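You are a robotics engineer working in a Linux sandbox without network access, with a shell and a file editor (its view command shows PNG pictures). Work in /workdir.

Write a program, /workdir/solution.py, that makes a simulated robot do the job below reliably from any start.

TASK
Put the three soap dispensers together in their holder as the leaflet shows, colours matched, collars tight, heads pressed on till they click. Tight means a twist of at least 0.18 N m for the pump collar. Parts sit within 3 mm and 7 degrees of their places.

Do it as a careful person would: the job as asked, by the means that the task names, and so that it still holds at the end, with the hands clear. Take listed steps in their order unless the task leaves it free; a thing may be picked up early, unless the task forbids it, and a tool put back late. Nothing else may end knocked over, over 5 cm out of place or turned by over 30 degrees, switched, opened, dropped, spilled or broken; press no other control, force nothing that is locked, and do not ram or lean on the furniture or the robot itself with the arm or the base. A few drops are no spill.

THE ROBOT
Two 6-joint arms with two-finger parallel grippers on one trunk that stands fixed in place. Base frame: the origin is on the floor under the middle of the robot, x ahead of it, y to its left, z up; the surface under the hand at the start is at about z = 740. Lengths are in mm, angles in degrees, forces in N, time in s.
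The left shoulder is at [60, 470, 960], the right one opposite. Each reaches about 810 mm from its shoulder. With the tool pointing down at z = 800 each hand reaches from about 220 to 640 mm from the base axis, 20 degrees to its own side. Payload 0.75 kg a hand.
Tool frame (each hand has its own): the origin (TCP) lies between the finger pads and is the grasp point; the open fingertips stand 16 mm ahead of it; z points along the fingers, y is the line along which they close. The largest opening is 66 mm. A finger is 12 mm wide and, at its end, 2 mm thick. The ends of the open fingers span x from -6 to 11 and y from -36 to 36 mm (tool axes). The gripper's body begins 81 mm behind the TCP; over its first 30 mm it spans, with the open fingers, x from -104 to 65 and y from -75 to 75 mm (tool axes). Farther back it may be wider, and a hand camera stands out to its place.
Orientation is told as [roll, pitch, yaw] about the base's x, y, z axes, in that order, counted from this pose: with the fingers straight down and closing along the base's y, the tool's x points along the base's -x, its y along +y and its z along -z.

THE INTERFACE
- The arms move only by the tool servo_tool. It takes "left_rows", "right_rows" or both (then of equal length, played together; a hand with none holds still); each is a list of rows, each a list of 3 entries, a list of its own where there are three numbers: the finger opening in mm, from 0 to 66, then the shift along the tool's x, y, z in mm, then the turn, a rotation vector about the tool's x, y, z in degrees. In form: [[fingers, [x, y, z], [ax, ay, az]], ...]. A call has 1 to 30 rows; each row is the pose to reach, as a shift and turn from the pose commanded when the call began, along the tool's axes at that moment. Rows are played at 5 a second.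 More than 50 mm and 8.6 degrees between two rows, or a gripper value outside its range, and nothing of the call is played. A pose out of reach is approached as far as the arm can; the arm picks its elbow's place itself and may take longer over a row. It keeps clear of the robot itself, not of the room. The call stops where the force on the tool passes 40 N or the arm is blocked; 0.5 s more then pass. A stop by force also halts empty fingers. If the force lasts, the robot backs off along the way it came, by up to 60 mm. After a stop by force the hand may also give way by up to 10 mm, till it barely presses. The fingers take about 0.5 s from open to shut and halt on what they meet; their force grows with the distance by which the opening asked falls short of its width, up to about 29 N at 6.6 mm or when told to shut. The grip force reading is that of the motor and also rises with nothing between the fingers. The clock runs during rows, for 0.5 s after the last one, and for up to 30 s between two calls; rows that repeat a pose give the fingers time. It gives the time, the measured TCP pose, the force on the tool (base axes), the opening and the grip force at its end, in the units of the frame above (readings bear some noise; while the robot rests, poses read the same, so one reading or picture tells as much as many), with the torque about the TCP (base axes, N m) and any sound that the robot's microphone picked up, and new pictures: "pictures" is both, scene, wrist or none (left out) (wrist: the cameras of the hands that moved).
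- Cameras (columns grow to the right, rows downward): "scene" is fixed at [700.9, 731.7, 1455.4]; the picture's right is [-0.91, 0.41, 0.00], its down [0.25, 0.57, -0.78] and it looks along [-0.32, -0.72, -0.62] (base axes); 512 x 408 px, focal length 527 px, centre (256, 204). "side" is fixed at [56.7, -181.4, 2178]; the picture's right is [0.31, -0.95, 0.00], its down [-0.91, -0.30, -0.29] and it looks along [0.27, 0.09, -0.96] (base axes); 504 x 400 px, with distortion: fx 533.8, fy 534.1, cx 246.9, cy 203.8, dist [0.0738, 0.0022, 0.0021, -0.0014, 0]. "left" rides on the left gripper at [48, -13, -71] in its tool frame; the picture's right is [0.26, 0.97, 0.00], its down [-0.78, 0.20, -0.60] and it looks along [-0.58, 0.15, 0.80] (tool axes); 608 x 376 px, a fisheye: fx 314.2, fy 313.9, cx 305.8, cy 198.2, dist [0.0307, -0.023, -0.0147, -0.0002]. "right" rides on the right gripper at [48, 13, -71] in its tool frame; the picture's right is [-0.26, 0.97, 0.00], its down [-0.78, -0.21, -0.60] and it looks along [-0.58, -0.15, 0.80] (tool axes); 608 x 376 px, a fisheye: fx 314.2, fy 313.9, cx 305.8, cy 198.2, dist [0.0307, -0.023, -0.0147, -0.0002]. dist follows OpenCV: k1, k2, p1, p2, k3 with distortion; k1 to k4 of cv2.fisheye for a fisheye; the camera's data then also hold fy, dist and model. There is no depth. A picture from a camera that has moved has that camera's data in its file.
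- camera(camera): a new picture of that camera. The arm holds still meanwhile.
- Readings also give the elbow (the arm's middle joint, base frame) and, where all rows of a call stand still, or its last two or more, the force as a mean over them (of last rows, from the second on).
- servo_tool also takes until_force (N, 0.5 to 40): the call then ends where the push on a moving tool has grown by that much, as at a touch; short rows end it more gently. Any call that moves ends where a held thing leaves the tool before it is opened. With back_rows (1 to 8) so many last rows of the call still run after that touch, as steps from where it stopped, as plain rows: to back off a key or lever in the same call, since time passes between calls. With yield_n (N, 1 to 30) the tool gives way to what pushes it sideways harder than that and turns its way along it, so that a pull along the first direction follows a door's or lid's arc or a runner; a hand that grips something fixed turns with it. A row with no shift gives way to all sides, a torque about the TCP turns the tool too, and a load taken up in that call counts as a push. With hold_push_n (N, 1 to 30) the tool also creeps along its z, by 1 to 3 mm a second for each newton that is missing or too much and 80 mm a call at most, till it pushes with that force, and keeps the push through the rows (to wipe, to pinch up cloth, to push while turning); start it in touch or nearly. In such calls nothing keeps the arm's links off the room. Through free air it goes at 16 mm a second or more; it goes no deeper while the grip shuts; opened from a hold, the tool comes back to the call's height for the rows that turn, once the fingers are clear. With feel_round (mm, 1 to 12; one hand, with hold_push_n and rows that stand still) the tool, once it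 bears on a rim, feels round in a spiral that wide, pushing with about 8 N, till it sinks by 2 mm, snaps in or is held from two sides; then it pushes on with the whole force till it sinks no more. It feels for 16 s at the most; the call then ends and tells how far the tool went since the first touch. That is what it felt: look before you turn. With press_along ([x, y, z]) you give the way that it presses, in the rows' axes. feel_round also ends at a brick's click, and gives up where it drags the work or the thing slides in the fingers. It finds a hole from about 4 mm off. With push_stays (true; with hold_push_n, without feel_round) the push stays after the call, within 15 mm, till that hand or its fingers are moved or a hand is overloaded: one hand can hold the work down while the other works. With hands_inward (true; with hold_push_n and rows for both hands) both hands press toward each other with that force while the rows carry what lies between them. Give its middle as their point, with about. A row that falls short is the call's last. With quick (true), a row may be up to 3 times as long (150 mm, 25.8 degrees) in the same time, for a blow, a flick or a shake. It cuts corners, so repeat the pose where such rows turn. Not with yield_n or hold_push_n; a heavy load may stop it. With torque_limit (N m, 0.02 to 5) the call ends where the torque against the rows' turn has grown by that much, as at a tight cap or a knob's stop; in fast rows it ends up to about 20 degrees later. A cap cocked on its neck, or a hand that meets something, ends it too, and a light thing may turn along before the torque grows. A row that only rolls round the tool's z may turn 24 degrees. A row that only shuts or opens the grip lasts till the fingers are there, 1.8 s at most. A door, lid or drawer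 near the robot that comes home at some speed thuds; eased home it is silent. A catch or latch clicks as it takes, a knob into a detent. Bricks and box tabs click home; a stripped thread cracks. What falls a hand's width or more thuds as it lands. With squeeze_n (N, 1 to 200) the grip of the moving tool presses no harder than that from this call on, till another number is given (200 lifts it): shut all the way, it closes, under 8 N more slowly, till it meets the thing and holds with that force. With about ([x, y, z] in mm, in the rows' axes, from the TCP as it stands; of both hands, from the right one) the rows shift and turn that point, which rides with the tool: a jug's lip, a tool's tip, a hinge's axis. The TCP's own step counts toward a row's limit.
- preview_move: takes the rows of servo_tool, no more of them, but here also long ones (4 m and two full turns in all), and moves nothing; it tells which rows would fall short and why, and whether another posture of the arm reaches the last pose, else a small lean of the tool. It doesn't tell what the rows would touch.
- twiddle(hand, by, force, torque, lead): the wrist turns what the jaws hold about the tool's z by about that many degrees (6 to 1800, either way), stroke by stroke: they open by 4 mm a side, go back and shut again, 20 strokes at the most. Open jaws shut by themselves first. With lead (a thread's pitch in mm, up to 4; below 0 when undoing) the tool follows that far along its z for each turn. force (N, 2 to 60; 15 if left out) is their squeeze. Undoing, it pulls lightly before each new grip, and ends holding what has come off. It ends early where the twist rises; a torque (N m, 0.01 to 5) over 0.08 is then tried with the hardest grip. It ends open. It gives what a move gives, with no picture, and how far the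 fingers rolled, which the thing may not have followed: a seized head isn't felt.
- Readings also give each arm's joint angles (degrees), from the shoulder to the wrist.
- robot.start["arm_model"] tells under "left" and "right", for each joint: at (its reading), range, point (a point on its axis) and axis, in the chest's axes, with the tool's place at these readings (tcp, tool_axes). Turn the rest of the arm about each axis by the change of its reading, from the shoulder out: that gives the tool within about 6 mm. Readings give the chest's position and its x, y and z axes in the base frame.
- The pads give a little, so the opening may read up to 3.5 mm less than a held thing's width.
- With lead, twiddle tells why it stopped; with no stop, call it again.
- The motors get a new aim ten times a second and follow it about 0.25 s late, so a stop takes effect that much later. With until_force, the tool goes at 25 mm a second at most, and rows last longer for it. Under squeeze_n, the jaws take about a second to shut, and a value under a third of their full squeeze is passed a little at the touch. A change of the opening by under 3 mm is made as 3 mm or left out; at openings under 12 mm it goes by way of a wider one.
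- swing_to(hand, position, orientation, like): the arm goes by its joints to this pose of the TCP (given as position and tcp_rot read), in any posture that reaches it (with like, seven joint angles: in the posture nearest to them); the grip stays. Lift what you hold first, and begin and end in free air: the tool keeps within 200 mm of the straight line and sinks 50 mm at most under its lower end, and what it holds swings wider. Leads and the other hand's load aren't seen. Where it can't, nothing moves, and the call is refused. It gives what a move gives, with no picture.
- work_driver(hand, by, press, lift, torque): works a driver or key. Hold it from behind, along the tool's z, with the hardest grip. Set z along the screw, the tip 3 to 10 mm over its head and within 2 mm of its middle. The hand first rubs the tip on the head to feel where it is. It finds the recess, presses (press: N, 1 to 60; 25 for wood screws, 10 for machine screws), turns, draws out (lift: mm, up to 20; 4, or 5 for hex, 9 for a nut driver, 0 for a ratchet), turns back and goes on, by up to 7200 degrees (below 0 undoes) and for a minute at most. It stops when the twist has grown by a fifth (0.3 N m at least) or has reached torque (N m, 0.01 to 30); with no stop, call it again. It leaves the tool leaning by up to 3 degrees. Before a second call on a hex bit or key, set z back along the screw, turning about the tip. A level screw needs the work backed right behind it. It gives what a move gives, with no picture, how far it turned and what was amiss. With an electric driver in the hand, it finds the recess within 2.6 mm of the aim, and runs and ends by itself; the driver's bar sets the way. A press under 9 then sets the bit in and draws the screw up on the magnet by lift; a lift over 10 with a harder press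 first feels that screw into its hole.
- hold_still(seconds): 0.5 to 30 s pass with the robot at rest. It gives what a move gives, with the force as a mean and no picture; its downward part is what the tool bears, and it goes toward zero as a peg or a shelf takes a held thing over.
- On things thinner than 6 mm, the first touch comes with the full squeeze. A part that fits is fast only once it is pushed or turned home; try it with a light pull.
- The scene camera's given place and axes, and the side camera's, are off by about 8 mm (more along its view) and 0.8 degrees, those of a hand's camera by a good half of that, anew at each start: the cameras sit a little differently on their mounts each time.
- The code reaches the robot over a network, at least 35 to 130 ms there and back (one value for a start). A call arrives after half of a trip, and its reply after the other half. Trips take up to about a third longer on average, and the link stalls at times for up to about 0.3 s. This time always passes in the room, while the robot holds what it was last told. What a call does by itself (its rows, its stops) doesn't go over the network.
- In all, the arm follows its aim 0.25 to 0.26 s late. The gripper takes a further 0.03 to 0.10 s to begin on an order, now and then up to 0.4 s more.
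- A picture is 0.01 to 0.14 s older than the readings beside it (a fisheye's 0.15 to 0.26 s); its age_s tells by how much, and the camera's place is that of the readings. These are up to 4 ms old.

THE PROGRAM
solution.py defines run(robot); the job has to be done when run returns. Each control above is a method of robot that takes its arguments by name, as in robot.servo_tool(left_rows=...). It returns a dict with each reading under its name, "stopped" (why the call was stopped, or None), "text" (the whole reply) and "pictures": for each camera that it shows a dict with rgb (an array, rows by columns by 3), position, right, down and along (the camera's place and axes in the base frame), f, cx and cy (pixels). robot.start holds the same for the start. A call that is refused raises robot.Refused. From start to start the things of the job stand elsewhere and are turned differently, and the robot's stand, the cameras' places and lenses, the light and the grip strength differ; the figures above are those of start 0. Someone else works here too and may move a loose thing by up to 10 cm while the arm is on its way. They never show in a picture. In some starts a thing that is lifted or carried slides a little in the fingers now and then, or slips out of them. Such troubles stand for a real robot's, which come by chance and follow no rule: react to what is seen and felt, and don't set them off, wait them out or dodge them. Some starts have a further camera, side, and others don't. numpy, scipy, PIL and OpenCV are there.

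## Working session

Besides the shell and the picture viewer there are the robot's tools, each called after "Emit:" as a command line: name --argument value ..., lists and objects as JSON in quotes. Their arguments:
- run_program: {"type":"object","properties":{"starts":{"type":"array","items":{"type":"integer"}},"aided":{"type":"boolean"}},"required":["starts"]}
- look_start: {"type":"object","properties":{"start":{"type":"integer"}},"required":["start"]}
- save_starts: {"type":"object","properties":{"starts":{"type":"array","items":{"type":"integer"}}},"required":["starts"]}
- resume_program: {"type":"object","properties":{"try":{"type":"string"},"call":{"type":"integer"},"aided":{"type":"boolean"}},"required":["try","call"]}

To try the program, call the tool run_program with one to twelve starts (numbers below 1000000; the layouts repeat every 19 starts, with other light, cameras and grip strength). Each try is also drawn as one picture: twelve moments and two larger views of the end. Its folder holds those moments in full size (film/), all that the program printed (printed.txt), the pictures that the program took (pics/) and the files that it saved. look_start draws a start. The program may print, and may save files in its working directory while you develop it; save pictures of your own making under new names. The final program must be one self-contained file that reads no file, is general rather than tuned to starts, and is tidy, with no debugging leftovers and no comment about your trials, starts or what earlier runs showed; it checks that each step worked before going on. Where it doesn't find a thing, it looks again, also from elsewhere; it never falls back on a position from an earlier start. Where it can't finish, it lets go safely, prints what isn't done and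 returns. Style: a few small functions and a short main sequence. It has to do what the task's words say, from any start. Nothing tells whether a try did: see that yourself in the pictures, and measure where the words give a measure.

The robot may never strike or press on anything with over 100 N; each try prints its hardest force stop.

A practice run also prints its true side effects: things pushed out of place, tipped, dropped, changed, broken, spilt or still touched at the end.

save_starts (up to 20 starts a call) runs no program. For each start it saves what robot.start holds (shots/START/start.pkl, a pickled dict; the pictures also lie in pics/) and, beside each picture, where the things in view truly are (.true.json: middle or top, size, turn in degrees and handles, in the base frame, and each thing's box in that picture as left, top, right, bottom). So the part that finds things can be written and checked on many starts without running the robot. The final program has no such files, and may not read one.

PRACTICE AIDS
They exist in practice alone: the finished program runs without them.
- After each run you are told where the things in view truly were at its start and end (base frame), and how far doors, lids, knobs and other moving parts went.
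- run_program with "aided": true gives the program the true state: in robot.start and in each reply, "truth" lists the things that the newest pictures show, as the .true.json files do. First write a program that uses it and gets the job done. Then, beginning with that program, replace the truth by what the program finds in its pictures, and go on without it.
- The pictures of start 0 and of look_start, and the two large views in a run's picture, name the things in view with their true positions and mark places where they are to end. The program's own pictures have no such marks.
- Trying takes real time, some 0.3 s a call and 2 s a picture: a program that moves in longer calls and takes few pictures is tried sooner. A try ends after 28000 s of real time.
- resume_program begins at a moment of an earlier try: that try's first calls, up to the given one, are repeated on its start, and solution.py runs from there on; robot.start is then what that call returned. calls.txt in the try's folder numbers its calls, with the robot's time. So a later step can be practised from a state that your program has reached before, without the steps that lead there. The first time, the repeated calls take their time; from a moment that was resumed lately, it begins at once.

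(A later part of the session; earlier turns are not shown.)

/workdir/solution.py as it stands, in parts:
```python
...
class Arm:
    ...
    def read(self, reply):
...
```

```bash
cd /workdir && sed -n 560,1100p solution.py
```

```text
    def tool(self):
        return self.arm.forward(self.motors + self.arm.offsets)

    @property
    def pose(self):
        return self.tool @ self.arm.eye

    def pixels(self, points):
        """Where points, given in the camera's frame, lie in the picture."""
        angle = np.arctan2(norm(points[..., :2], axis=-1), points[..., 2])
        radius = np.interp(angle, self.angles, self.radii)[..., None]
        return unit(points[..., :2]) * radius * self.focal + self.centre

    def rays(self, pixels):
        flat = (pixels - self.centre) / self.focal
        angle = np.interp(norm(flat, axis=-1), self.radii, self.angles)[..., None]
        return np.concatenate([unit(flat) * np.sin(angle), np.cos(angle)], -1)

    def frames(self, points):
        """Which points, given in the camera's frame, fall inside the picture."""
        pixels, size = self.pixels(points), np.array(self.rgb.shape[1::-1])
        return ((pixels > 4) & (pixels < size - 5)).all(-1) & (unit(points)[..., 2] > 0.52)

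    def shows(self, points, things):
        """Which points, given in the camera's frame, are in the picture and behind no finger or thing."""
        shown, camera, tool = self.frames(points), self.pose, self.tool
        for thing in things + [thing.at(tool @ thing.pose) for thing in self.in_hand]:
            local = inv(thing.pose) @ camera
            shown &= ~thing.shape.hides(local[:3, 3], place(local, points), 0.7)
        return shown

    def outline(self, shape, pose, things):
        """The marks of a shape that show as edges: their points, and the outward normals in the camera's frame."""
        seen = inv(self.pose) @ pose
        eye, marks = inv(seen)[:3, 3], shape.known_by(pose)
        facing = np.einsum("mfi,mi->mf", marks[:, 3:], eye - marks[:, 0]) > 0
        points, along, outward, face, other_face = marks[facing[:, 0] != facing[:, 1]].transpose(1, 0, 2)
        normals = unit(np.cross(points - eye, along))
        normals *= np.sign((normals * outward).sum(1, keepdims=True))
        probes = eye + 3 * (points + 0.6 * normals - eye) if other_face.any() else points + 0.2 * face
        shown = ~shape.hides(eye, probes, 0) & self.shows(place(seen, points), things)
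        return points[shown], normals[shown] @ seen[:3, :3].T

    def tones(self, colour, points):
        """How strong a colour is at a grid of points, given in the camera's frame."""
        pixels = self.pixels(points).astype(np.float32)
        return TONES[colour](cv2.remap(self.rgb, pixels, None, cv2.INTER_LINEAR, borderMode=cv2.BORDER_REPLICATE))

    def edges(self, colour, points, normals, reach):
        """How many pixels outward from each point the colour ends; NaN where no such edge is near."""
        steps = np.arange(-reach - 1, reach + 1.1, 0.5)
        tone = self.tones(colour, unit(points)[:, None] + normals[:, None] * steps[:, None] / self.focal[0])
        fall, steps = tone[:, :-2] - tone[:, 2:], steps[2:-2]
        if colour == "grey":  # it may be darker or lighter than what lies behind it
            fall = abs(fall) * (tone[:, :-2] > 0)
        before, here, after = fall[:, :-2], fall[:, 1:-1], fall[:, 2:]
        peaks = (here >= before) & (here > after) & (here > EDGE_STEP)
        merit = peaks * np.minimum(here, 5 * EDGE_STEP) * np.exp(-(steps / reach) ** 2)
        exact = steps + 0.25 * (before - after) / np.minimum(before - 2 * here + after, -1e-6)
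        return np.where(peaks.any(1), exact[np.arange(len(points)), merit.argmax(1)], np.nan)


def fit(thing, views, others, frame, spread, reaches=(14, 10, 6, 4, 2.5, 2.5)):
    """Move a pose until the thing's outline lies on the pictures' edges.

    The spread tells how far it may be off, as shifts and turns in the given frame.
    Returns the pose and the share of the outline that lies on edges, which is low if little of it shows.
    """
    change, pose, misses = np.zeros(6), thing.pose, np.zeros(0)
    for reach in reaches:
        slopes, misses = [np.zeros((0, 6))], [np.zeros(0)]
        for view in views:
            points, normals = view.outline(thing.shape, pose, others)
            if len(points):
                seen = place(inv(view.pose) @ pose, points)
                misses.append(view.edges(thing.colour, seen, normals, reach))
                normals = normals @ (inv(frame) @ view.pose)[:3, :3].T
                lever = np.radians(np.cross(place(inv(frame) @ pose, points) - change[:3], normals))
                slopes.append(np.hstack([normals, lever]) * view.focal[0] / norm(seen, axis=1)[:, None])
        slopes, misses = np.concatenate(slopes), np.concatenate(misses)
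        found, step, prior = ~np.isnan(misses), np.zeros(6), np.diag(reach / np.square(spread))
        for _ in range(6):
            weights = 1 / (1 + ((misses - slopes @ step)[found] / (reach / 4)) ** 2)
            weighted = slopes[found].T * weights
            step = np.linalg.solve(weighted @ slopes[found] + prior, weighted @ misses[found] - prior @ change)
        change, misses = change + step, misses - slopes @ step
        pose = frame @ from_twist(change) @ inv(frame) @ thing.pose
    return pose, (abs(misses) < 1.5).sum() / max(len(misses), 20)


def extents(pixels):
    """Widths of a set of pixels in six directions, and its centre."""
    along = pixels @ turn("z", np.arange(0, 180, 30))[:, :2, 0].T
    return np.ptp(along, axis=-2), (along.min(-2) + along.max(-2))[..., [0, 3]] / 2


def guesses(thing, view, rests):
    """Poses at which a thing would cover a patch of its colour, each with how badly the sizes differ."""
    camera = view.pose

    def spot(pixel, height):
        ray = view.rays(pixel) @ camera[:3, :3].T
        return camera[:3, 3] + ray * (height - camera[2, 3]) / np.minimum(ray[..., 2:], -0.01)

    marks = thing.shape.known_by(rests[0])[::3, 0]
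    height = rests[:, 2:3] @ np.append(marks.mean(0), 1)
    for blob in view.blobs(thing.colour):
        widths, centre = extents(blob)
        target = spot(centre, height)
        if not (abs(target[:, :2] - TABLE_MIDDLE) < TABLE_HALF).all():
            continue
        poses = rests.copy()
        poses[:, :2, 3] = (target - poses[:, :3, :3] @ marks.mean(0))[:, :2]
        seen = inv(camera) @ poses
        sizes, centres = extents(view.pixels(marks @ seen[:, :3, :3].transpose(0, 2, 1) + seen[:, None, :3, 3]))
        poses[:, :3, 3] += target - spot(centres, height)
        errors = (abs(sizes - widths).mean(1) + 2) / widths.mean()
        yield from [(errors[k], poses[k], view) for k in np.argsort(errors)[:4] if errors[k] < 0.45]


# ---------------------------------------------------------------- calibration

def calibrate_camera(arm, views):
    """Find how the camera sits on the hand from the open fingers' outline."""
    tries = [(*fit(Thing(FINGERTIPS, view.tool @ shift(x, y), "black"), [altered(view, in_hand=[])], [], view.pose,
                   (6, 6, 6, 0.3, 0.3, 0.3), (30, 20, 14, 10, 6, 4, 2.5, 2.5)), view)
             for view in views for x in (-4, 4) for y in (-4, 4)]
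    changes = [twist(inv(arm.eye) @ inv(tool) @ view.pose) for tool, share, view in tries if share > 0.9]
    if not changes:
        raise Trouble(f"the {arm.side} camera does not show the fingers")
    arm.eye = arm.mount = arm.eye @ from_twist(np.median(changes, axis=0))


def sight_holder(view, guess):
    """The holder's pose in the camera's frame, from this picture alone, or None."""
    holder = Thing(HOLDER, guess, "white")
    ranked = sorted(guesses(holder, view, spun(shift(z=TABLE_Z), 10)), key=lambda item: item[0])
    for start in [pose for _, pose, _ in ranked[:4]] if guess is None else [guess]:
        pose, share = fit(holder.at(start), [view], [], start, (20, 20, 10, 4, 4, 10),
                          (20, 14, 10, 8, 6, 4, 2.5, 2.5) if guess is None else (10, 6, 4, 2.5, 2.5))
        if share > 0.8 and len(view.outline(HOLDER, pose, [])[0]) > 0.45 * len(HOLDER.rims):
            return inv(view.pose) @ pose
    return None


def calibrate_joints(arms, sightings):
    """Set the joint offsets so that all sightings of the holder agree; returns the pose they agree on."""
    spread = np.repeat([0.6, 3, 0.7, 0.4], 3)
    weights = np.outer([300 / norm(seen[:3, 3]) for _, seen in sightings], [2, 2, 1.5, 5, 6, 7])

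    def holders(numbers):
        for arm, own in zip(arms, numbers.reshape(2, -1) * spread):
            arm.offsets, arm.eye = own[:6], arm.mount @ from_twist(own[6:])
        return np.array([view.pose @ seen for view, seen in sightings])

    def errors(numbers):
        poses = holders(numbers)
        return np.append(numbers, twist(inv(flat(poses.mean(0))) @ poses) * weights)

    return flat(holders(least_squares(errors, np.zeros(24), loss="soft_l1", max_nfev=25).x).mean(0))


# ---------------------------------------------------------------- finding things

RESTING = (15, 15, 0.7, 0.3, 0.3, 15)  # how far a pose may be off, in shifts and turns
PERCHED = (8, 8, 8, 4, 4, 15)


def upright(shape, foot=0.0):
    return spun(shift(z=TABLE_Z + foot), 15, PERIODS[shape])


def grounded(shape, pose):
    return spun(raised(pose, -Thing(shape, pose).altitude), 15)


def lying(shape, tilt, spin):
    return grounded(shape, turn("y", tilt) @ turn("z", spin) @ shift(*-shape.middle))


def locate(thing, views, others, spread=RESTING, reaches=(14, 10, 6, 4, 2.5, 2.5)):
    return fit(thing, views, others, shift(*thing.middle), spread, reaches)


def track(thing, views, others):
    """The pose of a thing that may have shifted, turned, risen or tilted a little, or None if it is gone."""
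    swivels = thing.shape is HEAD and tumbles(thing.pose) != 1
    turns = sorted(range(-160, 181, 20), key=abs) if swivels else [0]
    best, (best_share, enough) = None, (0.68, 0.88) if swivels else (0.62, 0.62)
    for x, y, yaw in itertools.product((0, -7, 7), (0, -7, 7), turns):
        start = thing.at(shift(x, y) @ thing.pose @ turn("z", yaw))
        resting, share = locate(start, views, others)
        perched, perched_share = locate(start, views, others, PERCHED)
        if max(share, perched_share) > best_share:
            best, best_share = perched if perched_share > share + 0.12 else resting, max(share, perched_share) + 0.06
        if best_share > enough:
            break
    return best


def search(thing, views, others, rests):
    """The pose of a thing that the pictures bear out best, or None, and how well they do."""
    ranked = sorted((guess for view in views for guess in guesses(thing, view, rests)), key=lambda item: item[0])
    free = (guess for guess in ranked if thing.at(guess[1]).gap(others, 0) > -2.5)
    best, best_share = None, 0.68
    for _, pose, view in itertools.islice(free, 60):
        pose, share = locate(thing.at(pose), [view], others, reaches=(8, 5, 3, 2.5))
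        if share > best_share and thing.at(pose).gap(others, 0) > -2.5:
            near = best_views(thing.at(pose), views, others)
            pose, _ = locate(thing.at(pose), near, others, reaches=(5, 3))
            share = np.mean([locate(thing.at(pose), [view], others, (0.7,) * 6, (3, 2.5))[1] for view in near] or [0])
            if share > best_share and len(near) > 1:
                best, best_share = pose, share
        if best_share > 0.93:
            break
    return best, best_share


def best_views(thing, views, others):
    """The pictures that show a thing best."""
    def worth(view):
        points = place(inv(view.pose) @ thing.pose, thing.shape.marks[::4, 0])
        shown = view.shows(points, others).mean() if view.frames(points).any() else 0
        return (shown > 0.3) * shown / norm(points[0])

    worths = np.array([worth(view) for view in views])
    return [views[k] for k in np.argsort(-worths)[:4] if worths[k] > 0]


def lettering_up(plate, views, others):
    """The pose of a lying name plate, or that turned top for bottom, whichever has the white lettering on top."""
    def whiteness(pose):
        letters = np.linspace([[-14, 0, 22], [-14, 0, 25]], [[14, 0, 22], [14, 0, 25]])
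        return sum(view.tones("white", place(inv(view.pose) @ pose, letters)).mean() for view in near)

    near = best_views(plate, views, others)[:2]
    return max(plate.pose, plate.overturned, key=whiteness)


def carrier(shape, things):
    """The rack or stand in which these things are lined up."""
    spots = np.array([thing.pose[:3, 3] for thing in things])
    along = np.linalg.svd(spots - spots.mean(0))[2][0]
    return Thing(shape, shift(*spots.mean(0)[:2], TABLE_Z) @ turn("z", heading(along)))


# ---------------------------------------------------------------- the bench

LOOKOUTS = [(62, 300, 0, 10), (66, 510, 0, -35), (52, 420, -15, 35), (48, 630, 30, 0), (42, 380, 5, -20),
            (38, 520, 10, 25), (20, 500, 5, -10), (22, 270, -5, 15), (-8, 440, 0, 10), (-8, 235, -5, -15)]
CARRIERS = {INSERT: (RACK, 12, 82), PLATE: (STAND, 4, 15)}  # with the heights of the part's foot and of the rim
CELL = 5.0
CELLS = np.stack(np.meshgrid(np.arange(180, 860, CELL), np.arange(-720, 720, CELL), [TABLE_Z], indexing="ij"),
                 -1)[:, :, 0]


class Bench:
    """The arms, what is known of the table and the things on it, and what is still to do."""

    def __init__(self, robot):
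        self.arms = [Arm(robot, "right"), Arm(robot, "left")]
        self.holder = Thing(HOLDER, None, "white", "holder")
        self.parts = [Part(shape, bay) for shape in SEATS for bay in POCKETS]
        self.fixtures, self.bare, self.given_up, self.in_work = {}, None, [], None
        self.dice, self.surveyed = np.random.default_rng(0), False

    @property
    def todo(self):
        return [part for part in self.parts if not part.done and part not in self.given_up]

    def give_up(self, part):
        """Leave out a part and those that would go on top of it."""
        self.given_up += [part] + [other for other in self.parts[self.parts.index(part):]
                                   if other.bay == part.bay and other.shape is not PLATE]

    def things(self, *but):
        return [thing for thing in [self.holder, *self.parts, *self.fixtures.values()]
                if thing.pose is not None and thing not in but]

    def part(self, shape, bay):
        return next(part for part in self.parts if part.shape is shape and part.bay == bay)

    def height(self, part):
        """How high a part sits over its seat; infinite if it is elsewhere or askew."""
        offset = inv(self.holder.pose @ part.seat) @ part.pose
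        return offset[2, 3] if norm(offset[:2, 3]) < 8 and offset[2, 2] > 0.95 else np.inf

    def move_holder(self, pose):
        """Note a new pose of the holder, and of all that sits in it."""
        for part in self.parts:
            if part.pose is not None and self.height(part) < np.inf:
                part.pose = pose @ inv(self.holder.pose) @ part.pose
        self.holder.pose = pose

    def make_way(self, arm):
        for other in self.arms:
            home = other.lookout(*LOOKOUTS[-1])
            if other is not arm and norm((home - other.pose)[:3, 3]) > 50:
                travel(self, other, home)


def survey(bench):
    """Pictures of the whole table, from other places each time."""
    views, change = [], bench.dice.uniform(-1, 1, 4) * [4, 15, 3, 25] * bench.surveyed
    for arm in bench.arms:
        bench.make_way(arm)
        arm.opening, arm.load = OPEN, None
        for lookout in LOOKOUTS:
            travel(bench, arm, arm.lookout(*lookout + change))
            views.append(arm.look())
    bench.surveyed = True
    return views


def calibrate(bench, views):
    """Find the holder, and calibrate the cameras and the arms by it."""
    for arm in bench.arms:
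        calibrate_camera(arm, [view for view in views if view.arm is arm][::3])
    pose = None
    for _ in range(2):
        sightings = [(view, seen) for view in views if (seen := sight_holder(view, pose)) is not None]
        if not sightings:
            raise Trouble("the holder is not found")
        pose = calibrate_joints(bench.arms, sightings)
    if any(sum(view.arm is arm for view, _ in sightings) < 2 for arm in bench.arms):
        raise Trouble("the holder is not seen from enough sides")
    bench.holder.pose = pose


def find_again(bench, thing, pose, views):
    others = bench.things(thing)
    return track(thing.at(pose), best_views(thing.at(pose), views, others), others)


def find_holder(bench, views):
    holder = bench.holder
    pose = find_again(bench, holder, holder.pose, views)
    pose = search(holder, views, [], upright(HOLDER))[0] if pose is None else pose
    if pose is None:
        raise Trouble("the holder is not found")
    bench.move_holder(flat(pose))


def find_standing(bench, part, views):
    """Seek a part in its rack or stand, or upright on the table."""
    base, foot, hidden = CARRIERS.get(part.shape, (None, 0, 0))
    top = Thing(part.shape.above(hidden - foot), None, part.colour)
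    return search(top, views, bench.things(part, bench.fixtures.get(base)), upright(part.shape, foot))


def find_anyhow(bench, part, views):
    """Seek a part standing or fallen over, whichever fits best, or else in its seat."""
    pose, share = find_standing(bench, part, views)
    for fall in FALLS[part.shape]:
        fallen, fallen_share = search(part, views, bench.things(part), lying(part.shape, *fall))
        if fallen_share > share + 0.02:
            pose, share = fallen, fallen_share
    if pose is None:
        perch = raised(bench.holder.pose @ part.seat, ENTRIES[part.shape][2])
        return find_again(bench, part, perch, views) if part.mishaps else None
    return lettering_up(part.at(pose), views, bench.things(part)) if part.shape is PLATE and tumbles(pose) else pose


def find_parts(bench, views):
    for part in bench.todo:
        if part.attached:
            part.pose = bench.holder.pose @ part.seat
        elif part.pose is not None:
            astray = part is bench.in_work and bench.height(part) == np.inf
            part.pose = None if astray else find_again(bench, part, part.pose, views)
    for shape in (BOTTLE, INSERT, PLATE, HEAD, COLLAR):
        missing = [part for part in bench.todo if part.shape is shape and part.pose is None and not part.mishaps]
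        for part in missing:
            part.pose = find_standing(bench, part, views)[0]
        found = [part for part in bench.things() if part.shape is shape]
        if shape in CARRIERS and len(found) == 3 and (len(missing) == 3 or CARRIERS[shape][0] not in bench.fixtures):
            bench.fixtures[CARRIERS[shape][0]] = carrier(CARRIERS[shape][0], found)
    for part in bench.todo:
        if part.pose is None:
            part.pose = find_anyhow(bench, part, views)


def take_stock(bench):
    """Look the table over until all is found; what stays hidden is left out."""
    for _ in range(4):
        views = survey(bench)
        if bench.holder.pose is None:
            calibrate(bench, views)
        else:
            find_holder(bench, views)
        find_parts(bench, views)
        missing = [part for part in bench.todo if part.pose is None]
        if not missing:
            break
    for part in missing:
        print(f"The {part.name} is not found.")
        bench.give_up(part)
    if bench.bare is None:
        map_table(bench, views)


def map_table(bench, views):
    """Mark where the table is free or under a loose thing, and take what else stands on it for tall."""
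    bare = np.zeros(CELLS.shape[:2], bool)
    for view in views:
        points = place(inv(view.pose), CELLS)
        seen = cv2.remap(cv2.erode(view.mask("table"), None), view.pixels(points).astype(np.float32), None, 0)
        bare |= (seen > 0) & view.shows(points.reshape(-1, 3), []).reshape(bare.shape)
    for thing in bench.things():
        bare |= (thing.shape.distance(place(inv(thing.pose), CELLS.reshape(-1, 3))) < 25).reshape(bare.shape)
    bare = ~ndimage.binary_opening(~bare, np.ones((7, 7)))
    patches = ndimage.label(ndimage.binary_opening(bare, np.ones((7, 7))))[0]
    bench.bare = patches == np.bincount(patches[patches > 0]).argmax()
    edges = ConvexHull(CELLS[bench.bare][:, :2]).equations
    patches, count = ndimage.label(~bench.bare & (CELLS[..., :2] @ edges[:, :2].T + edges[:, 2] < -20).all(-1))
    for foot in (CELLS[patches == k + 1] for k in range(count)):
        if len(foot) > 40:
            shape = Shape(np.concatenate([foot, foot + [125, 0, 255]]), spacing=25)
            bench.fixtures[shape] = Thing(shape, np.eye(4))


# ---------------------------------------------------------------- planning

HOVER = shift(z=-45)
BARRED = 30.0  # the cost of a seat that no arm can serve
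UPRIGHT_REACH = 545.0  # from a shoulder, with the tool pointing straight down
BULGES = sorted(itertools.product((-40, 0, 40, 80, 120), (-80, -40, 0, 40, 80)), key=norm)
STRETCH = np.array([0, 1.5, 3, 0, 9, 0])  # how far the joints may leave their range to fetch a far part


def opening_for(width):
    return min(width + (13 if width == 44 else 20), OPEN)


def lift_for(part):
    return 20 + DEPTHS[part.shape] * (part.shape in CARRIERS)


def strain(arm, poses, lift, slack=0.0):
    """How awkward it is for an arm to take tool poses and rise from them; infinite out of its reach."""
    joints = arm.solve(np.array([poses, poses @ HOVER, raised(poses, lift)]))
    cost = (joints[..., 5] / 110) ** 2 + (joints[..., 3] / 50) ** 2 + np.maximum(45 - joints[..., 2], 0) / 12
    return np.where(in_range(joints, slack), cost + 8 * ~in_range(joints), np.inf).max(0)


def ground_gap(tools):
    """How far the palm stays from the table and from the robot's own stand."""
    x, z = np.moveaxis(tools[..., ::2, :3] @ PALM.corners.T + tools[..., ::2, 3:], -2, 0)
    return np.minimum(z - TABLE_Z, np.maximum(x - PLATFORM_X, z - PLATFORM_Z)).min(-1)


def clearance(tool, width, things):
    """How far the fingers and the palm each stay from the ground, the things and the room under the spouts."""
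    shadows = [thing.at(raised(thing.pose, -drop)) for thing in things if thing.shape is HEAD for drop in (20, 45)]
    *fingers, palm = [piece.gap(things + shadows + [PLATFORM], 12) for piece in hand_at(tool, width)]
    return np.array([min(fingers), min(palm, ground_gap(tool))])


def holds_for(shape, pose):
    """The ways to hold a part; on a fallen one the fingers close level and across its axis."""
    if not tumbles(pose):
        return GRIPS[shape]
    point, width = CROSS_GRIPS[shape]
    *spot, height = place(pose, point)
    axis, step = (2, 180) if tumbles(pose) == 1 else (0, min(3 * PERIODS[shape], 180))
    yaws = heading(pose[:3, axis]) + np.arange(0, 360, step)
    holds = grips(max(height, TABLE_Z + 7), width, yaws, range(-40, 51, 10), MAKESHIFT * (shape is not INSERT), spot)
    return [(inv(pose) @ tool, width, cost) for tool, _, cost in holds]


def options(bench, part, start, goals, dearest):
    """Arm, grip, width and goal for each way to take a part to a goal, the cheapest first; mishaps shuffle them."""
    holds = [hold for hold in holds_for(part.shape, start) if hold[2] < dearest]
    lift, slack = (lift_for(part) + 10, STRETCH) if dearest > MAKESHIFT else (DEPTHS[part.shape] + 28, 0)
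    tools, found = np.concatenate([[start], goals])[:, None] @ np.reshape([hold[0] for hold in holds], (-1, 4, 4)), []
    level = (abs(tools[1:, :, 2, 1]) < 0.25) & (tools[1:, :, 2, 2] < -0.4)
    for arm in bench.arms:
        strains = strain(arm, tools, lift, slack)
        costs = 0.6 * strains[0] + strains[1:] + [hold[2] + part.mishaps * bench.dice.random() for hold in holds]
        found += [(costs[goal, hold], arm, *holds[hold][:2], goals[goal])
                  for goal, hold in np.argwhere(level & (costs < np.inf))]
    return sorted(found, key=lambda option: option[0])


def planner(bench, part, things, dearest=np.inf, margin=1.5):
    """A function that picks the best of the options, counting how well the hand keeps clear, or None."""
    @functools.cache
    def crowding(tool, width):
        tool = np.frombuffer(tool).reshape(4, 4)
        gaps = np.minimum(*[clearance(pose, opening_for(width), things) for pose in (tool, tool @ HOVER)])
        costs = 12 / np.maximum(gaps, 1) - np.minimum(gaps, 1)
        return np.inf if gaps.min() < margin - 2 * min(part.mishaps, 3) else costs @ [1, 2]

    def plan(start, goals):
        best, least = None, np.inf
        for cost, arm, grip, width, goal in options(bench, part, start, goals, dearest):
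            for pose in (goal, start):
                if cost < least:
                    cost += crowding((pose @ grip).round(4).tobytes(), width)
            if cost < least:
                best, least = (arm, grip, width, goal), cost - 0.3
        return best

    return plan


def aloft(arm, pose, level):
    """The pose raised to a level, and drawn toward the shoulder as far as the reach requires."""
    pose = raised(pose, level - pose[2, 3])
    inward = unit(arm.shoulder[:2] - pose[:2, 3])
    poses = np.array([shift(*inward * way) @ pose for way in range(0, 120, 10)])
    return poses[in_range(arm.solve(poses), 3).argmax()]


def travel(bench, arm, goal):
    """Go up, across and down to a pose, no higher than it takes to pass over everything."""
    things, start = bench.things(arm.load) + [PLATFORM], arm.pose
    for level in max(start[2, 3], goal[2, 3]) + np.arange(0, 200, 15):
        way = [aloft(arm, start, level), aloft(arm, goal, level)]
        tools = arm.forward(arm.line(*way, 130))
        pieces = (piece for tool in tools for piece in hand_at(tool, arm.width) + arm.carried(tool))
        gaps = (min(piece.gap(things, 12), piece.altitude) for piece in pieces)
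        if level > TABLE_Z + 235 or ground_gap(tools).min() >= 12 and all(gap >= 12 for gap in gaps):
            break
    arm.move(*way, goal)


def free_spots(bench, part, keep_out):
    """Places on the table with room for a part and the fingers, the handiest first."""
    room = 62 if part.shape in (BOTTLE, HEAD) else 45
    spots = CELLS[::4, ::4][ndimage.distance_transform_edt(bench.bare)[::4, ::4] * CELL > room]
    for thing in bench.things(part) + keep_out:
        spots = spots[thing.shape.distance(place(inv(thing.pose), spots)) > room - 12]
    excess = np.min([norm((spots - arm.shoulder)[:, :2], axis=1) for arm in bench.arms], 0) - UPRIGHT_REACH
    ways = norm(spots - bench.holder.middle, axis=1) + norm(spots - part.middle, axis=1) + 1000 * (excess > 40)
    ways += 100 * part.mishaps * bench.dice.random(len(spots))
    return [spots[k] for k in np.argsort(ways) if excess[k] < 110]


def alike(part, poses):
    """The poses that are as good as these, by the part's symmetry."""
```

```bash
cd /workdir && sed -n 1100,1620p solution.py
```

```text
    """The poses that are as good as these, by the part's symmetry."""
    return (np.reshape(poses, (-1, 1, 4, 4)) @ turn("z", np.arange(0, 360, PERIODS[part.shape]))).reshape(-1, 4, 4)


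def things_to_come(bench, part, holder):
    """How all else will stand when it is the part's turn, with the holder at this pose."""
    earlier = bench.todo[:bench.todo.index(part)]
    seated = [other.at(holder @ other.seat) for other in earlier]
    return bench.things(bench.holder, part, *earlier) + [bench.holder.at(holder)] + seated


def can_take(bench, part, things):
    return planner(bench, part, things)(part.pose, [part.pose]) is not None


def seat_planner(bench, part, things, holder, dearest=MAKESHIFT, margin=3.0):
    """A function that plans to take a part from a pose to its seat."""
    plan = planner(bench, part, things, dearest, margin)
    return lambda start: plan(start, alike(part, holder @ part.seat))


def slots_open(bench, holder):
    """Whether a hand can get at the name plates' slots, with the holder at this pose."""
    return all(seat_planner(bench, part, things_to_come(bench, part, holder), holder)(holder @ part.seat)
               for part in bench.todo if part.shape is PLATE)


def stages(shape):
    """The ways to rest a part on the table, from upright to upside down, a quarter turn apart."""
    rests = [upright(shape)] * (shape is not INSERT) + [lying(shape, *fall) for fall in FALLS[shape]]
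    return [np.array(list(poses)) for _, poses in itertools.groupby(np.concatenate(rests), tumbles)]


def plan_stopover(bench, part, holder, keep_out=(), dearest=MAKESHIFT):
    """A plan to set a part down on the table where it is out of the way and can go on to its seat, or None.

    A fallen part that cannot be stood up at once is laid down so that it can be given a quarter turn next.
    """
    plan = planner(bench, part, bench.things(part))
    to_seat = seat_planner(bench, part, things_to_come(bench, part, holder), holder, dearest)
    spots = free_spots(bench, part, list(keep_out)) if can_take(bench, part, bench.things(part)) else []

    def leads_on(pose, better):
        if better is not None:
            return plan(pose, alike(part, shift(*pose[:2, 3].round(-1)) @ better))
        return tumbles(pose) < tumbles(part.pose) or to_seat(pose)

    ladder = itertools.pairwise([None] + stages(part.shape)[:tumbles(part.pose) + 1])
    for (better, rests), spot in itertools.product(ladder, spots):
        goals = shift(*spot[:2]) @ rests
        if plan(part.pose, alike(part, goals)):
            goals = [goal for goal in goals if all(leads_on(pose, better) for pose in [goal] + jiggled(goal))]
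            if found := plan(part.pose, alike(part, goals)):
                return found
    return None


def plan_move(bench, part):
    """A plan to take a part to its seat, or else to a stopover; a head is best fitted from straight above."""
    for dearest in (STRAIGHT, MAKESHIFT) if part.shape is HEAD else (MAKESHIFT,):
        plan = (seat_planner(bench, part, bench.things(part), bench.holder.pose, dearest, 2.0)(part.pose)
                or plan_stopover(bench, part, bench.holder.pose, dearest=dearest))
        if plan:
            return plan
    return None


def return_places(bench, arm):
    """Where to set a held part down again: where it was, or on the bare table, upright, lying or as it is held."""
    part, shape = arm.load, arm.load.shape
    spots = np.reshape([shift(*spot[:2]) for spot in free_spots(bench, part, [])[:150]], (-1, 1, 4, 4))
    places = [spots @ rests for rests in stages(shape) + [grounded(shape, DOWN @ inv(arm.grip))]]
    for poses in [part.pose] * (shape is not PLATE) + places:
        goals = alike(part, poses)
        tools = goals @ arm.grip
        for k in np.flatnonzero((strain(arm, tools, lift_for(part) + 10) < 3) & (abs(tools[:, 2, 1]) < 0.25)):
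            if clearance(tools[k], arm.width + 14, bench.things(part)).min() > 3:
                yield goals[k]
                break


def work_costs(bench, poses):
    """For poses of the holder, how much trouble it is to bring all parts to their seats and screw the collars on."""
    total = np.zeros(len(poses))
    for part in bench.todo:
        goals, costs = poses @ part.seat, [np.full(len(poses), BARRED if part.shape in (INSERT, PLATE) else 4.0)]
        spans = [norm(goals[:, :2, 3] - arm.shoulder[:2], axis=1) for arm in bench.arms]
        for grip in SLOT_GRIPS if part.shape is PLATE else []:
            cost = lean(grip) / 30 + np.where(ground_gap(goals @ grip) > 20, 0, np.inf)
            for arm in bench.arms:
                detour = 2.5 * np.isinf(strain(arm, alike(part, part.pose) @ grip, 40)).all()
                costs.append(cost + strain(arm, goals @ grip, 40) / 2 + detour)
        for arm, span in zip(bench.arms, spans):
            if part.shape is not PLATE and norm(part.pose[:2, 3] - arm.shoulder[:2]) < 700:
                costs.append(np.where(span < 660, (np.maximum(span - 520, 0) / 100) ** 2, np.inf))
        total += np.min(costs, axis=0)
        if part.shape is COLLAR:
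            excess = np.min(spans, axis=0) - UPRIGHT_REACH
            total += np.where(excess < 15, np.maximum(excess + 5, 0) / 3, np.inf)
    return total


def sliding(start, goal, bulge):
    """The holder's poses on a slide to the goal that bulges out by a level vector."""
    share = np.linspace(0, 1, 41)
    poses = turn("z", heading(start[:3, 0]) + share * twist(inv(start) @ goal)[5])
    poses[:, :3, 3] = start[:3, 3] + np.outer(share, (goal - start)[:3, 3])
    poses[:, :2, 3] += np.outer(4 * share * (1 - share), bulge)
    return poses


def in_the_way(bench, path):
    """The loose parts that the holder would come too near on a path."""
    loose = [part for part in bench.todo if part.pose[2, 3] < TABLE_Z + 2 or part.shape not in CARRIERS]
    gaps = holder_gaps(path, np.array([part.middle for part in loose]))
    room = np.minimum([min(part.shape.radius, 36) + 14 for part in loose], gaps[0] - 1)
    return list(itertools.compress(loose, gaps.min(0) < room))


def slide_goals(bench):
    """Poses for the holder, each with the trouble of sliding it there and working on it, the best first."""
    goals = np.concatenate([shift(x, y) @ spun(shift(z=TABLE_Z), 10)
                            for x in range(280, 480, 15) for y in range(-260, 260, 20)])
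    moves = twist(inv(bench.holder.pose) @ goals)
    costs = np.mean([work_costs(bench, poses) for poses in jiggled(goals)], axis=0)
    costs += 2.5 + norm(moves[:, :2], axis=1) / 100 + abs(moves[:, 5]) / 30
    return [(goals[k], costs[k]) for k in np.argsort(costs)]


def open_paths(start, goal, fixed):
    """Slides that keep the holder off the fixed points, the more so the more it turns; each with its detour."""
    margin = 14 + min(abs(twist(inv(start) @ goal)[5]) / 4, 16)
    for bulge in BULGES if holder_gaps(goal[None], fixed).min() > margin else []:
        path = sliding(start, goal, bulge)
        gaps = holder_gaps(path[::2], fixed).min(1)
        if (gaps >= np.minimum(margin, gaps[0] + np.arange(len(gaps)))).all():
            yield path, norm(bulge)


def plan_slide(bench):
    """A path on the table for the holder to where the arms can work on it best, or None if it had better stay."""
    start = bench.holder.pose
    fixed = np.concatenate([CELLS[ndimage.binary_dilation(bench.bare) & ~bench.bare][::2]]
                           + [place(thing.pose, thing.shape.points[::2]) for thing in bench.fixtures.values()])
    here, *around = work_costs(bench, np.array([start] + jiggled(start)))
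    best, least = None, min(here, np.mean(around)) + BARRED * (not slots_open(bench, start))
    for goal, cost in slide_goals(bench):
        if cost >= least:
            break
        for path, detour in open_paths(start, goal, fixed):
            total = cost + detour / 40 + 3 * len(in_the_way(bench, path))
            if total < least and not slots_open(bench, goal @ shift(y=-10)):
                total += BARRED
            if total < least:
                best, least = path, total
    if least == np.inf:
        raise Trouble("the holder cannot be brought within reach")
    return best


def holder_gaps(poses, points):
    """Level distances from the holder at each pose to each point."""
    local = (points - poses[:, None, :3, 3]) @ poses[:, :3, :2]
    return norm(np.maximum(abs(local) - [125, 50], 0), axis=-1)


# ---------------------------------------------------------------- handling

BEARERS = {INSERT: BOTTLE, COLLAR: BOTTLE, HEAD: COLLAR}
THREAD, DEGREES_PER_MM = ENTRIES[COLLAR][2], 120.0  # the length and the pitch of the collar's thread
TWIST = 25.0  # how far the hand turns before the gripped holder follows
TIGHT = 0.28  # N m beyond what it takes to turn the loose collar


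def recheck(bench, thing, views):
    """Correct a thing's pose from close pictures, if they show enough of it."""
    others = bench.things(thing, views[0].arm.load)
    if sum(len(view.outline(thing.shape, thing.pose, others)[0]) for view in views) < 20:
        return
    pose = track(thing.at(flat(thing.pose)) if thing is bench.holder else thing, views, others)
    if pose is None:
        raise Trouble(f"the {thing.name} is not where it should be")
    if thing is bench.holder:
        bench.move_holder(pose)
    thing.pose = pose


def check_grip(arm, views):
    """See how the part really sits between the fingers; returns whether it shows there."""
    views = [altered(view, motors=arm.motors, in_hand=view.in_hand[:2]) for view in views]
    pad, held = arm.pose @ PAD, inv(arm.grip @ PAD)
    best_share = 0.5
    for x, z, swing in itertools.product((0, -6, 6), (0, 6, 14), (0, -15, 15)):
        pose, share = fit(arm.load.at(pad @ shift(x, 0, z) @ turn("y", swing) @ held), views, [], pad,
                          (3, 1, 3, 2, 4, 4), (20, 14, 10, 6, 4, 2.5, 2.5))
        if share > best_share + 0.1:
            arm.grip, best_share = inv(pose) @ arm.pose, share
        if best_share > 0.85:
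            break
    return best_share > 0.5


def close_on(arm, tool, width):
    """Come down along the fingers to a pose and shut them on something this wide."""
    arm.move(tool @ shift(z=-30), tool @ shift(z=-10), speed=100)
    arm.glide(tool, tool[:3, 2], patience=2)
    arm.fingers(0)
    if abs(arm.width - width) > 5:
        raise Trouble("the fingers missed")


def approach(bench, thing, arm, grip, width):
    bench.make_way(arm)
    arm.opening = opening_for(width)
    travel(bench, arm, thing.pose @ grip @ HOVER)
    recheck(bench, thing, [arm.look()])


def grasp(bench, thing, arm, grip, width):
    """Take hold of a thing; returns the grip as it came out."""
    approach(bench, thing, arm, grip, width)
    close_on(arm, thing.pose @ grip, width)
    return grip @ shift(*(inv(thing.pose @ grip) @ arm.pose)[:3, 3] * [1, 0, 1])


def pick_up(bench, part, arm, grip, width):
    arm.grip = grasp(bench, part, arm, grip, width)
    arm.load = part
    arm.move(raised(arm.pose, lift_for(part)), speed=80)


def release(arm):
    arm.play(np.linspace(arm.aim, arm.joints, 4))
    arm.fingers(arm.width + 14)
    arm.load = None
    arm.move(arm.pose @ HOVER, speed=100)


def set_down(bench, arm, goal):
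    part = arm.load
    travel(bench, arm, raised(goal @ arm.grip, lift_for(part) + 10))
    check_grip(arm, [arm.look()])
    arm.move(raised(goal @ arm.grip, lift_for(part) - 10), speed=80)
    arm.glide(raised(goal @ arm.grip, -2))
    if (arm.pose - goal @ arm.grip)[2, 3] > 12:
        raise Trouble(f"something is in the way of the {part.name}")
    had_fallen, part.pose = tumbles(part.pose), goal
    release(arm)
    view = arm.look()
    recheck(bench, part, [view])
    if part.shape is COLLAR and had_fallen:  # on its side, its two ends look alike
        part.pose = max(part.pose, part.overturned, key=lambda pose: locate(part.at(pose), [view], [])[1])


def sight_seat(bench, arm, seat):
    """Look at the held part and at its seat from two sides; returns the pose that the part must take."""
    part, views = arm.load, []
    over = raised(bench.holder.pose @ seat @ arm.grip, DEPTHS[part.shape] + 28)
    travel(bench, arm, aloft(arm, over @ shift(y=25), over[2, 3]))
    views.append(arm.look())
    arm.move(aloft(arm, over @ shift(y=-25), over[2, 3]))
    views.append(arm.look())
    if not check_grip(arm, views):
        raise Trouble(f"the {part.name} is not seen in the fingers")
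    bearer = bench.part(BEARERS[part.shape], part.bay) if part.shape in BEARERS else bench.holder
    bearer.pose = erect(bearer.pose)
    recheck(bench, bearer, views)
    goal = bench.holder.pose @ seat
    if bearer is not bench.holder:
        goal[:2, 3] = place(bearer.pose, 2 * bearer.shape.middle)[:2]
    return goal


def put_in(bench, arm, seat):
    """Ease the held part into its seat; where it lands on the rim, look and try again."""
    part = arm.load
    rim, caught, rest = ENTRIES[part.shape]
    for miss in (0, 1.2, -1.2, 0.4, 2.4, -2.4, 1.6, -0.6, 3.4):
        goal = sight_seat(bench, arm, seat)
        tool = shift(*miss * bench.holder.pose[:3, 1]) @ goal @ arm.grip
        arm.move(raised(tool, DEPTHS[part.shape] + 28), raised(tool, rim + 16), speed=80)
        arm.glide(raised(tool, rim + 1.5), patience=4)
        arm.glide(raised(tool, rest - 3), steer=0.2)
        if part.shape is HEAD:
            caught = np.inf if press(arm) else 2
        if (arm.pose - tool)[2, 3] < caught:
            break
    else:
        raise Trouble(f"the {part.name} does not go in")
    part.attached = part.shape is HEAD and arm.clicked
    part.pose = goal if part.attached else raised(goal, rest)
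    release(arm)
    recheck(bench, part, [arm.look()])


def press(arm):
    """Push straight down, harder and harder; returns whether it has clicked."""
    joints = arm.joints
    for force in range(12, 50, 4):
        if not arm.clicked:
            arm.play(np.linspace(arm.aim, joints + arm.give(joints, -force * UP), 4))
    return arm.clicked


def press_on(bench, head):
    """Turn a head's spout to the front and press the head down till it clicks, as far as either is needed."""
    def skew():
        return wrap(heading(head.pose[:3, 0]) - heading(bench.holder.pose[:3, 0]))

    plan = planner(bench, head, bench.things(head), STRAIGHT)(head.pose, [head.pose @ turn("z", -skew())])
    if not plan:
        raise Trouble(f"the {head.name} cannot be taken from above")
    arm, grip, width, _ = plan
    approach(bench, head, arm, grip, width)
    for _ in range(4):
        if head.attached and abs(skew()) < 3.5:
            return
        head.pose = erect(head.pose)
        close_on(arm, head.pose @ grip, width)
        arm.play(np.linspace(arm.aim, arm.aim + skew() * ROLL, 3 + int(abs(skew()) / 7)))
        head.attached = head.attached or press(arm) or bench.height(head) < 2.5
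        head.pose = raised(head.pose @ turn("z", -skew()), -min(bench.height(head), 13) * head.attached)
        release(arm)
        recheck(bench, head, [arm.look()])
    raise Trouble(f"the {head.name} does not click on straight")


def tighten(bench, collar):
    """Screw a collar down stroke by stroke, in ever smaller steps, until the wrist feels it tight."""
    arm = min(bench.arms, key=lambda arm: norm(arm.shoulder - collar.middle))
    grip, width, _ = GRIPS[COLLAR][0]
    bearing, loose = heading(collar.middle - arm.shoulder), []

    def tool(roll):
        return shift(*collar.pose[:3, 3]) @ turn("z", bearing - roll) @ grip

    if bench.height(collar) > THREAD + 1 or lean(collar.pose) > 5:  # it drops onto the thread as it is turned
        collar.pose = raised(bench.holder.pose @ collar.seat, THREAD)
    bench.make_way(arm)
    arm.opening = width + 16
    travel(bench, arm, tool(-150) @ HOVER)
    for _ in range(7):
        close_on(arm, tool(-150), width)
        collar.attached = True
        roll, bias = -150, arm.aim - arm.solve(tool(-150)) + arm.give(arm.joints, -1.5 * UP)
        while roll < 150:
            height = bench.height(collar)
            felt = arm.torque[2] - np.median(loose or [0.1])
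            if felt > TIGHT:
                arm.play([arm.joints - 3 * ROLL] * 2)
                release(arm)
                collar.pose = raised(erect(collar.pose), -height)
                return recheck(bench, collar, [arm.look()])
            step = 2 if felt > 0.08 else min(max(height * DEGREES_PER_MM - 120, 8), 100, 156 - roll)
            collar.pose = raised(collar.pose, -min(step / DEGREES_PER_MM, height))
            arm.play(arm.solve(tool(np.linspace(roll, roll + step, 2 + int(step / 7.5))[1:])) + bias)
            roll += step
            if felt < 0.08:
                loose.append(arm.torque[2])
        arm.fingers(width + 16)
        arm.play(np.linspace(arm.aim, arm.aim - (roll + 150) * ROLL, 15))
    raise Trouble(f"the {collar.name} does not get tight")


def plan_drag(bench, path):
    """Arm, grip and width with which the holder can be slid farthest along a path, and that much of the path."""
    tries = []
    for arm, (grip, width, cost) in itertools.product(bench.arms, GRIPS[HOLDER]):
        strains = strain(arm, path @ grip, 45, -TWIST * ROLL)
        for step in range(0, len(path), 2):
            if np.isinf(strains[step]) or clearance(path[step] @ grip, width, bench.things(bench.holder)).min() < 8:
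                break
            tries.append((cost + strains[:step + 1].max() - step / 4, arm, grip, width, path[:step + 1]))
    if not tries:
        raise Trouble("the holder cannot be taken")
    return min(tries, key=lambda item: item[0])[1:]


def drag(bench, arm, aims):
    """Move the hand that grips the holder, and see where that comes to stand; it twists between the fingers."""
    holder, grip = bench.holder, inv(bench.holder.pose) @ arm.pose
    arm.play(aims)
    view, pivot = arm.look(), shift(*grip[:2, 3])
    starts = flat(arm.pose @ inv(grip)) @ pivot @ turn("z", np.arange(-15, 16, 3)) @ inv(pivot)
    pose, share = max((locate(holder.at(start @ shift(y=slip)), [view], bench.things(holder))
                       for start in starts for slip in (0, -6, 6)), key=lambda found: found[1])
    if share < 0.6:
        raise Trouble("the holder has slipped")
    holder.pose = flat(pose)


def slide_holder(bench, path):
    """Take the holder by a partition and slide it along a path, step by step."""
    holder = bench.holder
    arm, grip, width, path = plan_drag(bench, path)
    grasp(bench, holder, arm, grip, width)
    for _ in range(40):
        misses = norm(twist(inv(path) @ holder.pose) * [1, 1, 0, 0, 0, 2.2], axis=1)
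        if misses[-1] < 7 or misses.min() > 30:
            break
        ahead = path[misses < misses.min() + 25][-1]
        change = arm.solve(ahead @ inv(holder.pose) @ arm.pose) - arm.joints
        drag(bench, arm, np.linspace(arm.aim, arm.aim + 0.8 * change, 6))
    drag(bench, arm, np.linspace(arm.aim, arm.joints, 4))
    release(arm)
    recheck(bench, holder, [arm.look()])


# ---------------------------------------------------------------- the job

SEATED = 5.0  # a part that is seen to sit lower than this over its seat is in


def bring_holder_near(bench):
    """Slide the empty holder to where the arms can work on it, clearing its way first."""
    for _ in range(5):
        path = plan_slide(bench)
        if path is None:
            return
        for part in in_the_way(bench, path):
            carry(bench, part, plan_stopover(bench, part, path[-1], map(bench.holder.at, path[::2])))
        slide_holder(bench, path)
        planned, reached = work_costs(bench, np.array([path[-1], bench.holder.pose]))
        if reached < planned + 4 and slots_open(bench, bench.holder.pose):
            return


def clear_round_holder(bench):
    """Move the parts that the hands could not get at once the holder is filled."""
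    for part in bench.todo:
        if not can_take(bench, part, things_to_come(bench, part, bench.holder.pose)):
            carry(bench, part, plan_stopover(bench, part, bench.holder.pose))


def carry(bench, part, plan):
    """Take a part to its seat or to a place on the table, as planned."""
    bench.in_work = part
    if not plan:
        raise Trouble(f"there is no way to move the {part.name}")
    arm, grip, width, goal = plan
    pick_up(bench, part, arm, grip, width)
    if bench.height(altered(part, pose=goal)) < np.inf:
        put_in(bench, arm, inv(bench.holder.pose) @ goal)
    else:
        set_down(bench, arm, goal)


def bring_in(bench, part):
    """Take a part to its seat, by way of the table if no one grip will do, until it is seen to sit there."""
    moves = itertools.count(1)
    while not part.attached and bench.height(part) > {COLLAR: 18, HEAD: 13}.get(part.shape, SEATED):
        if next(moves) > 6:
            raise Trouble(f"the {part.name} does not get into its seat")
        carry(bench, part, plan_move(bench, part))


def install(bench, part):
    bench.in_work = part
    bring_in(bench, part)
    if part.shape is COLLAR:
        tighten(bench, part)
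    if part.shape is HEAD:
        press_on(bench, part)
    part.done = bench.height(part) < SEATED
    if not part.done:
        raise Trouble(f"the {part.name} sits too high")
    part.pose = raised(erect(part.pose), -bench.height(part))


def assemble(bench):
    take_stock(bench)
    bench.in_work = None
    if bench.todo and all(bench.height(part) == np.inf for part in bench.parts if part.pose is not None):
        bring_holder_near(bench)
        clear_round_holder(bench)
    for part in bench.todo:
        install(bench, part)
    for part in bench.parts:
        if part.shape is HEAD and part.done:  # check the spouts, as the name plates went in under them
            part.done = False
            install(bench, part)


def attempt(step, *arguments):
    try:
        step(*arguments)
    except (RuntimeError, ValueError) as trouble:
        print(f"Trouble: {trouble}.")
        return False
    return True


def let_go(bench):
    """Set down what the hands hold and open them."""
    for arm in bench.arms:
        places = return_places(bench, arm)
        while arm.load and arm.width > 4 and (goal := next(places, None)) is not None:
            attempt(set_down, bench, arm, goal)
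        if arm.opening == 0:
            release(arm)


def note_mishap(bench):
    """Let the part in work wait until the others of its kind are in; give it up if it keeps failing."""
    if part := bench.in_work:
        part.mishaps += 1
        if part.mishaps > 5:
            bench.give_up(part)
    bench.parts.sort(key=lambda part: (list(SEATS).index(part.shape), not part.done, part.mishaps))


def run(robot):
    bench = Bench(robot)
    for _ in range(14):
        attempt(let_go, bench)
        if attempt(assemble, bench):
            break
        note_mishap(bench)
    attempt(let_go, bench)
    attempt(bench.make_way, None)
    print("Not done:", ", ".join(part.name for part in bench.parts if not part.done) or "nothing")
```

```bash
cd /workdir && cp solution.py dev/final_035.py && python -c "import ast;ast.parse(open('solution.py').read());import solution;print('ok')"
```

```text
ok
```

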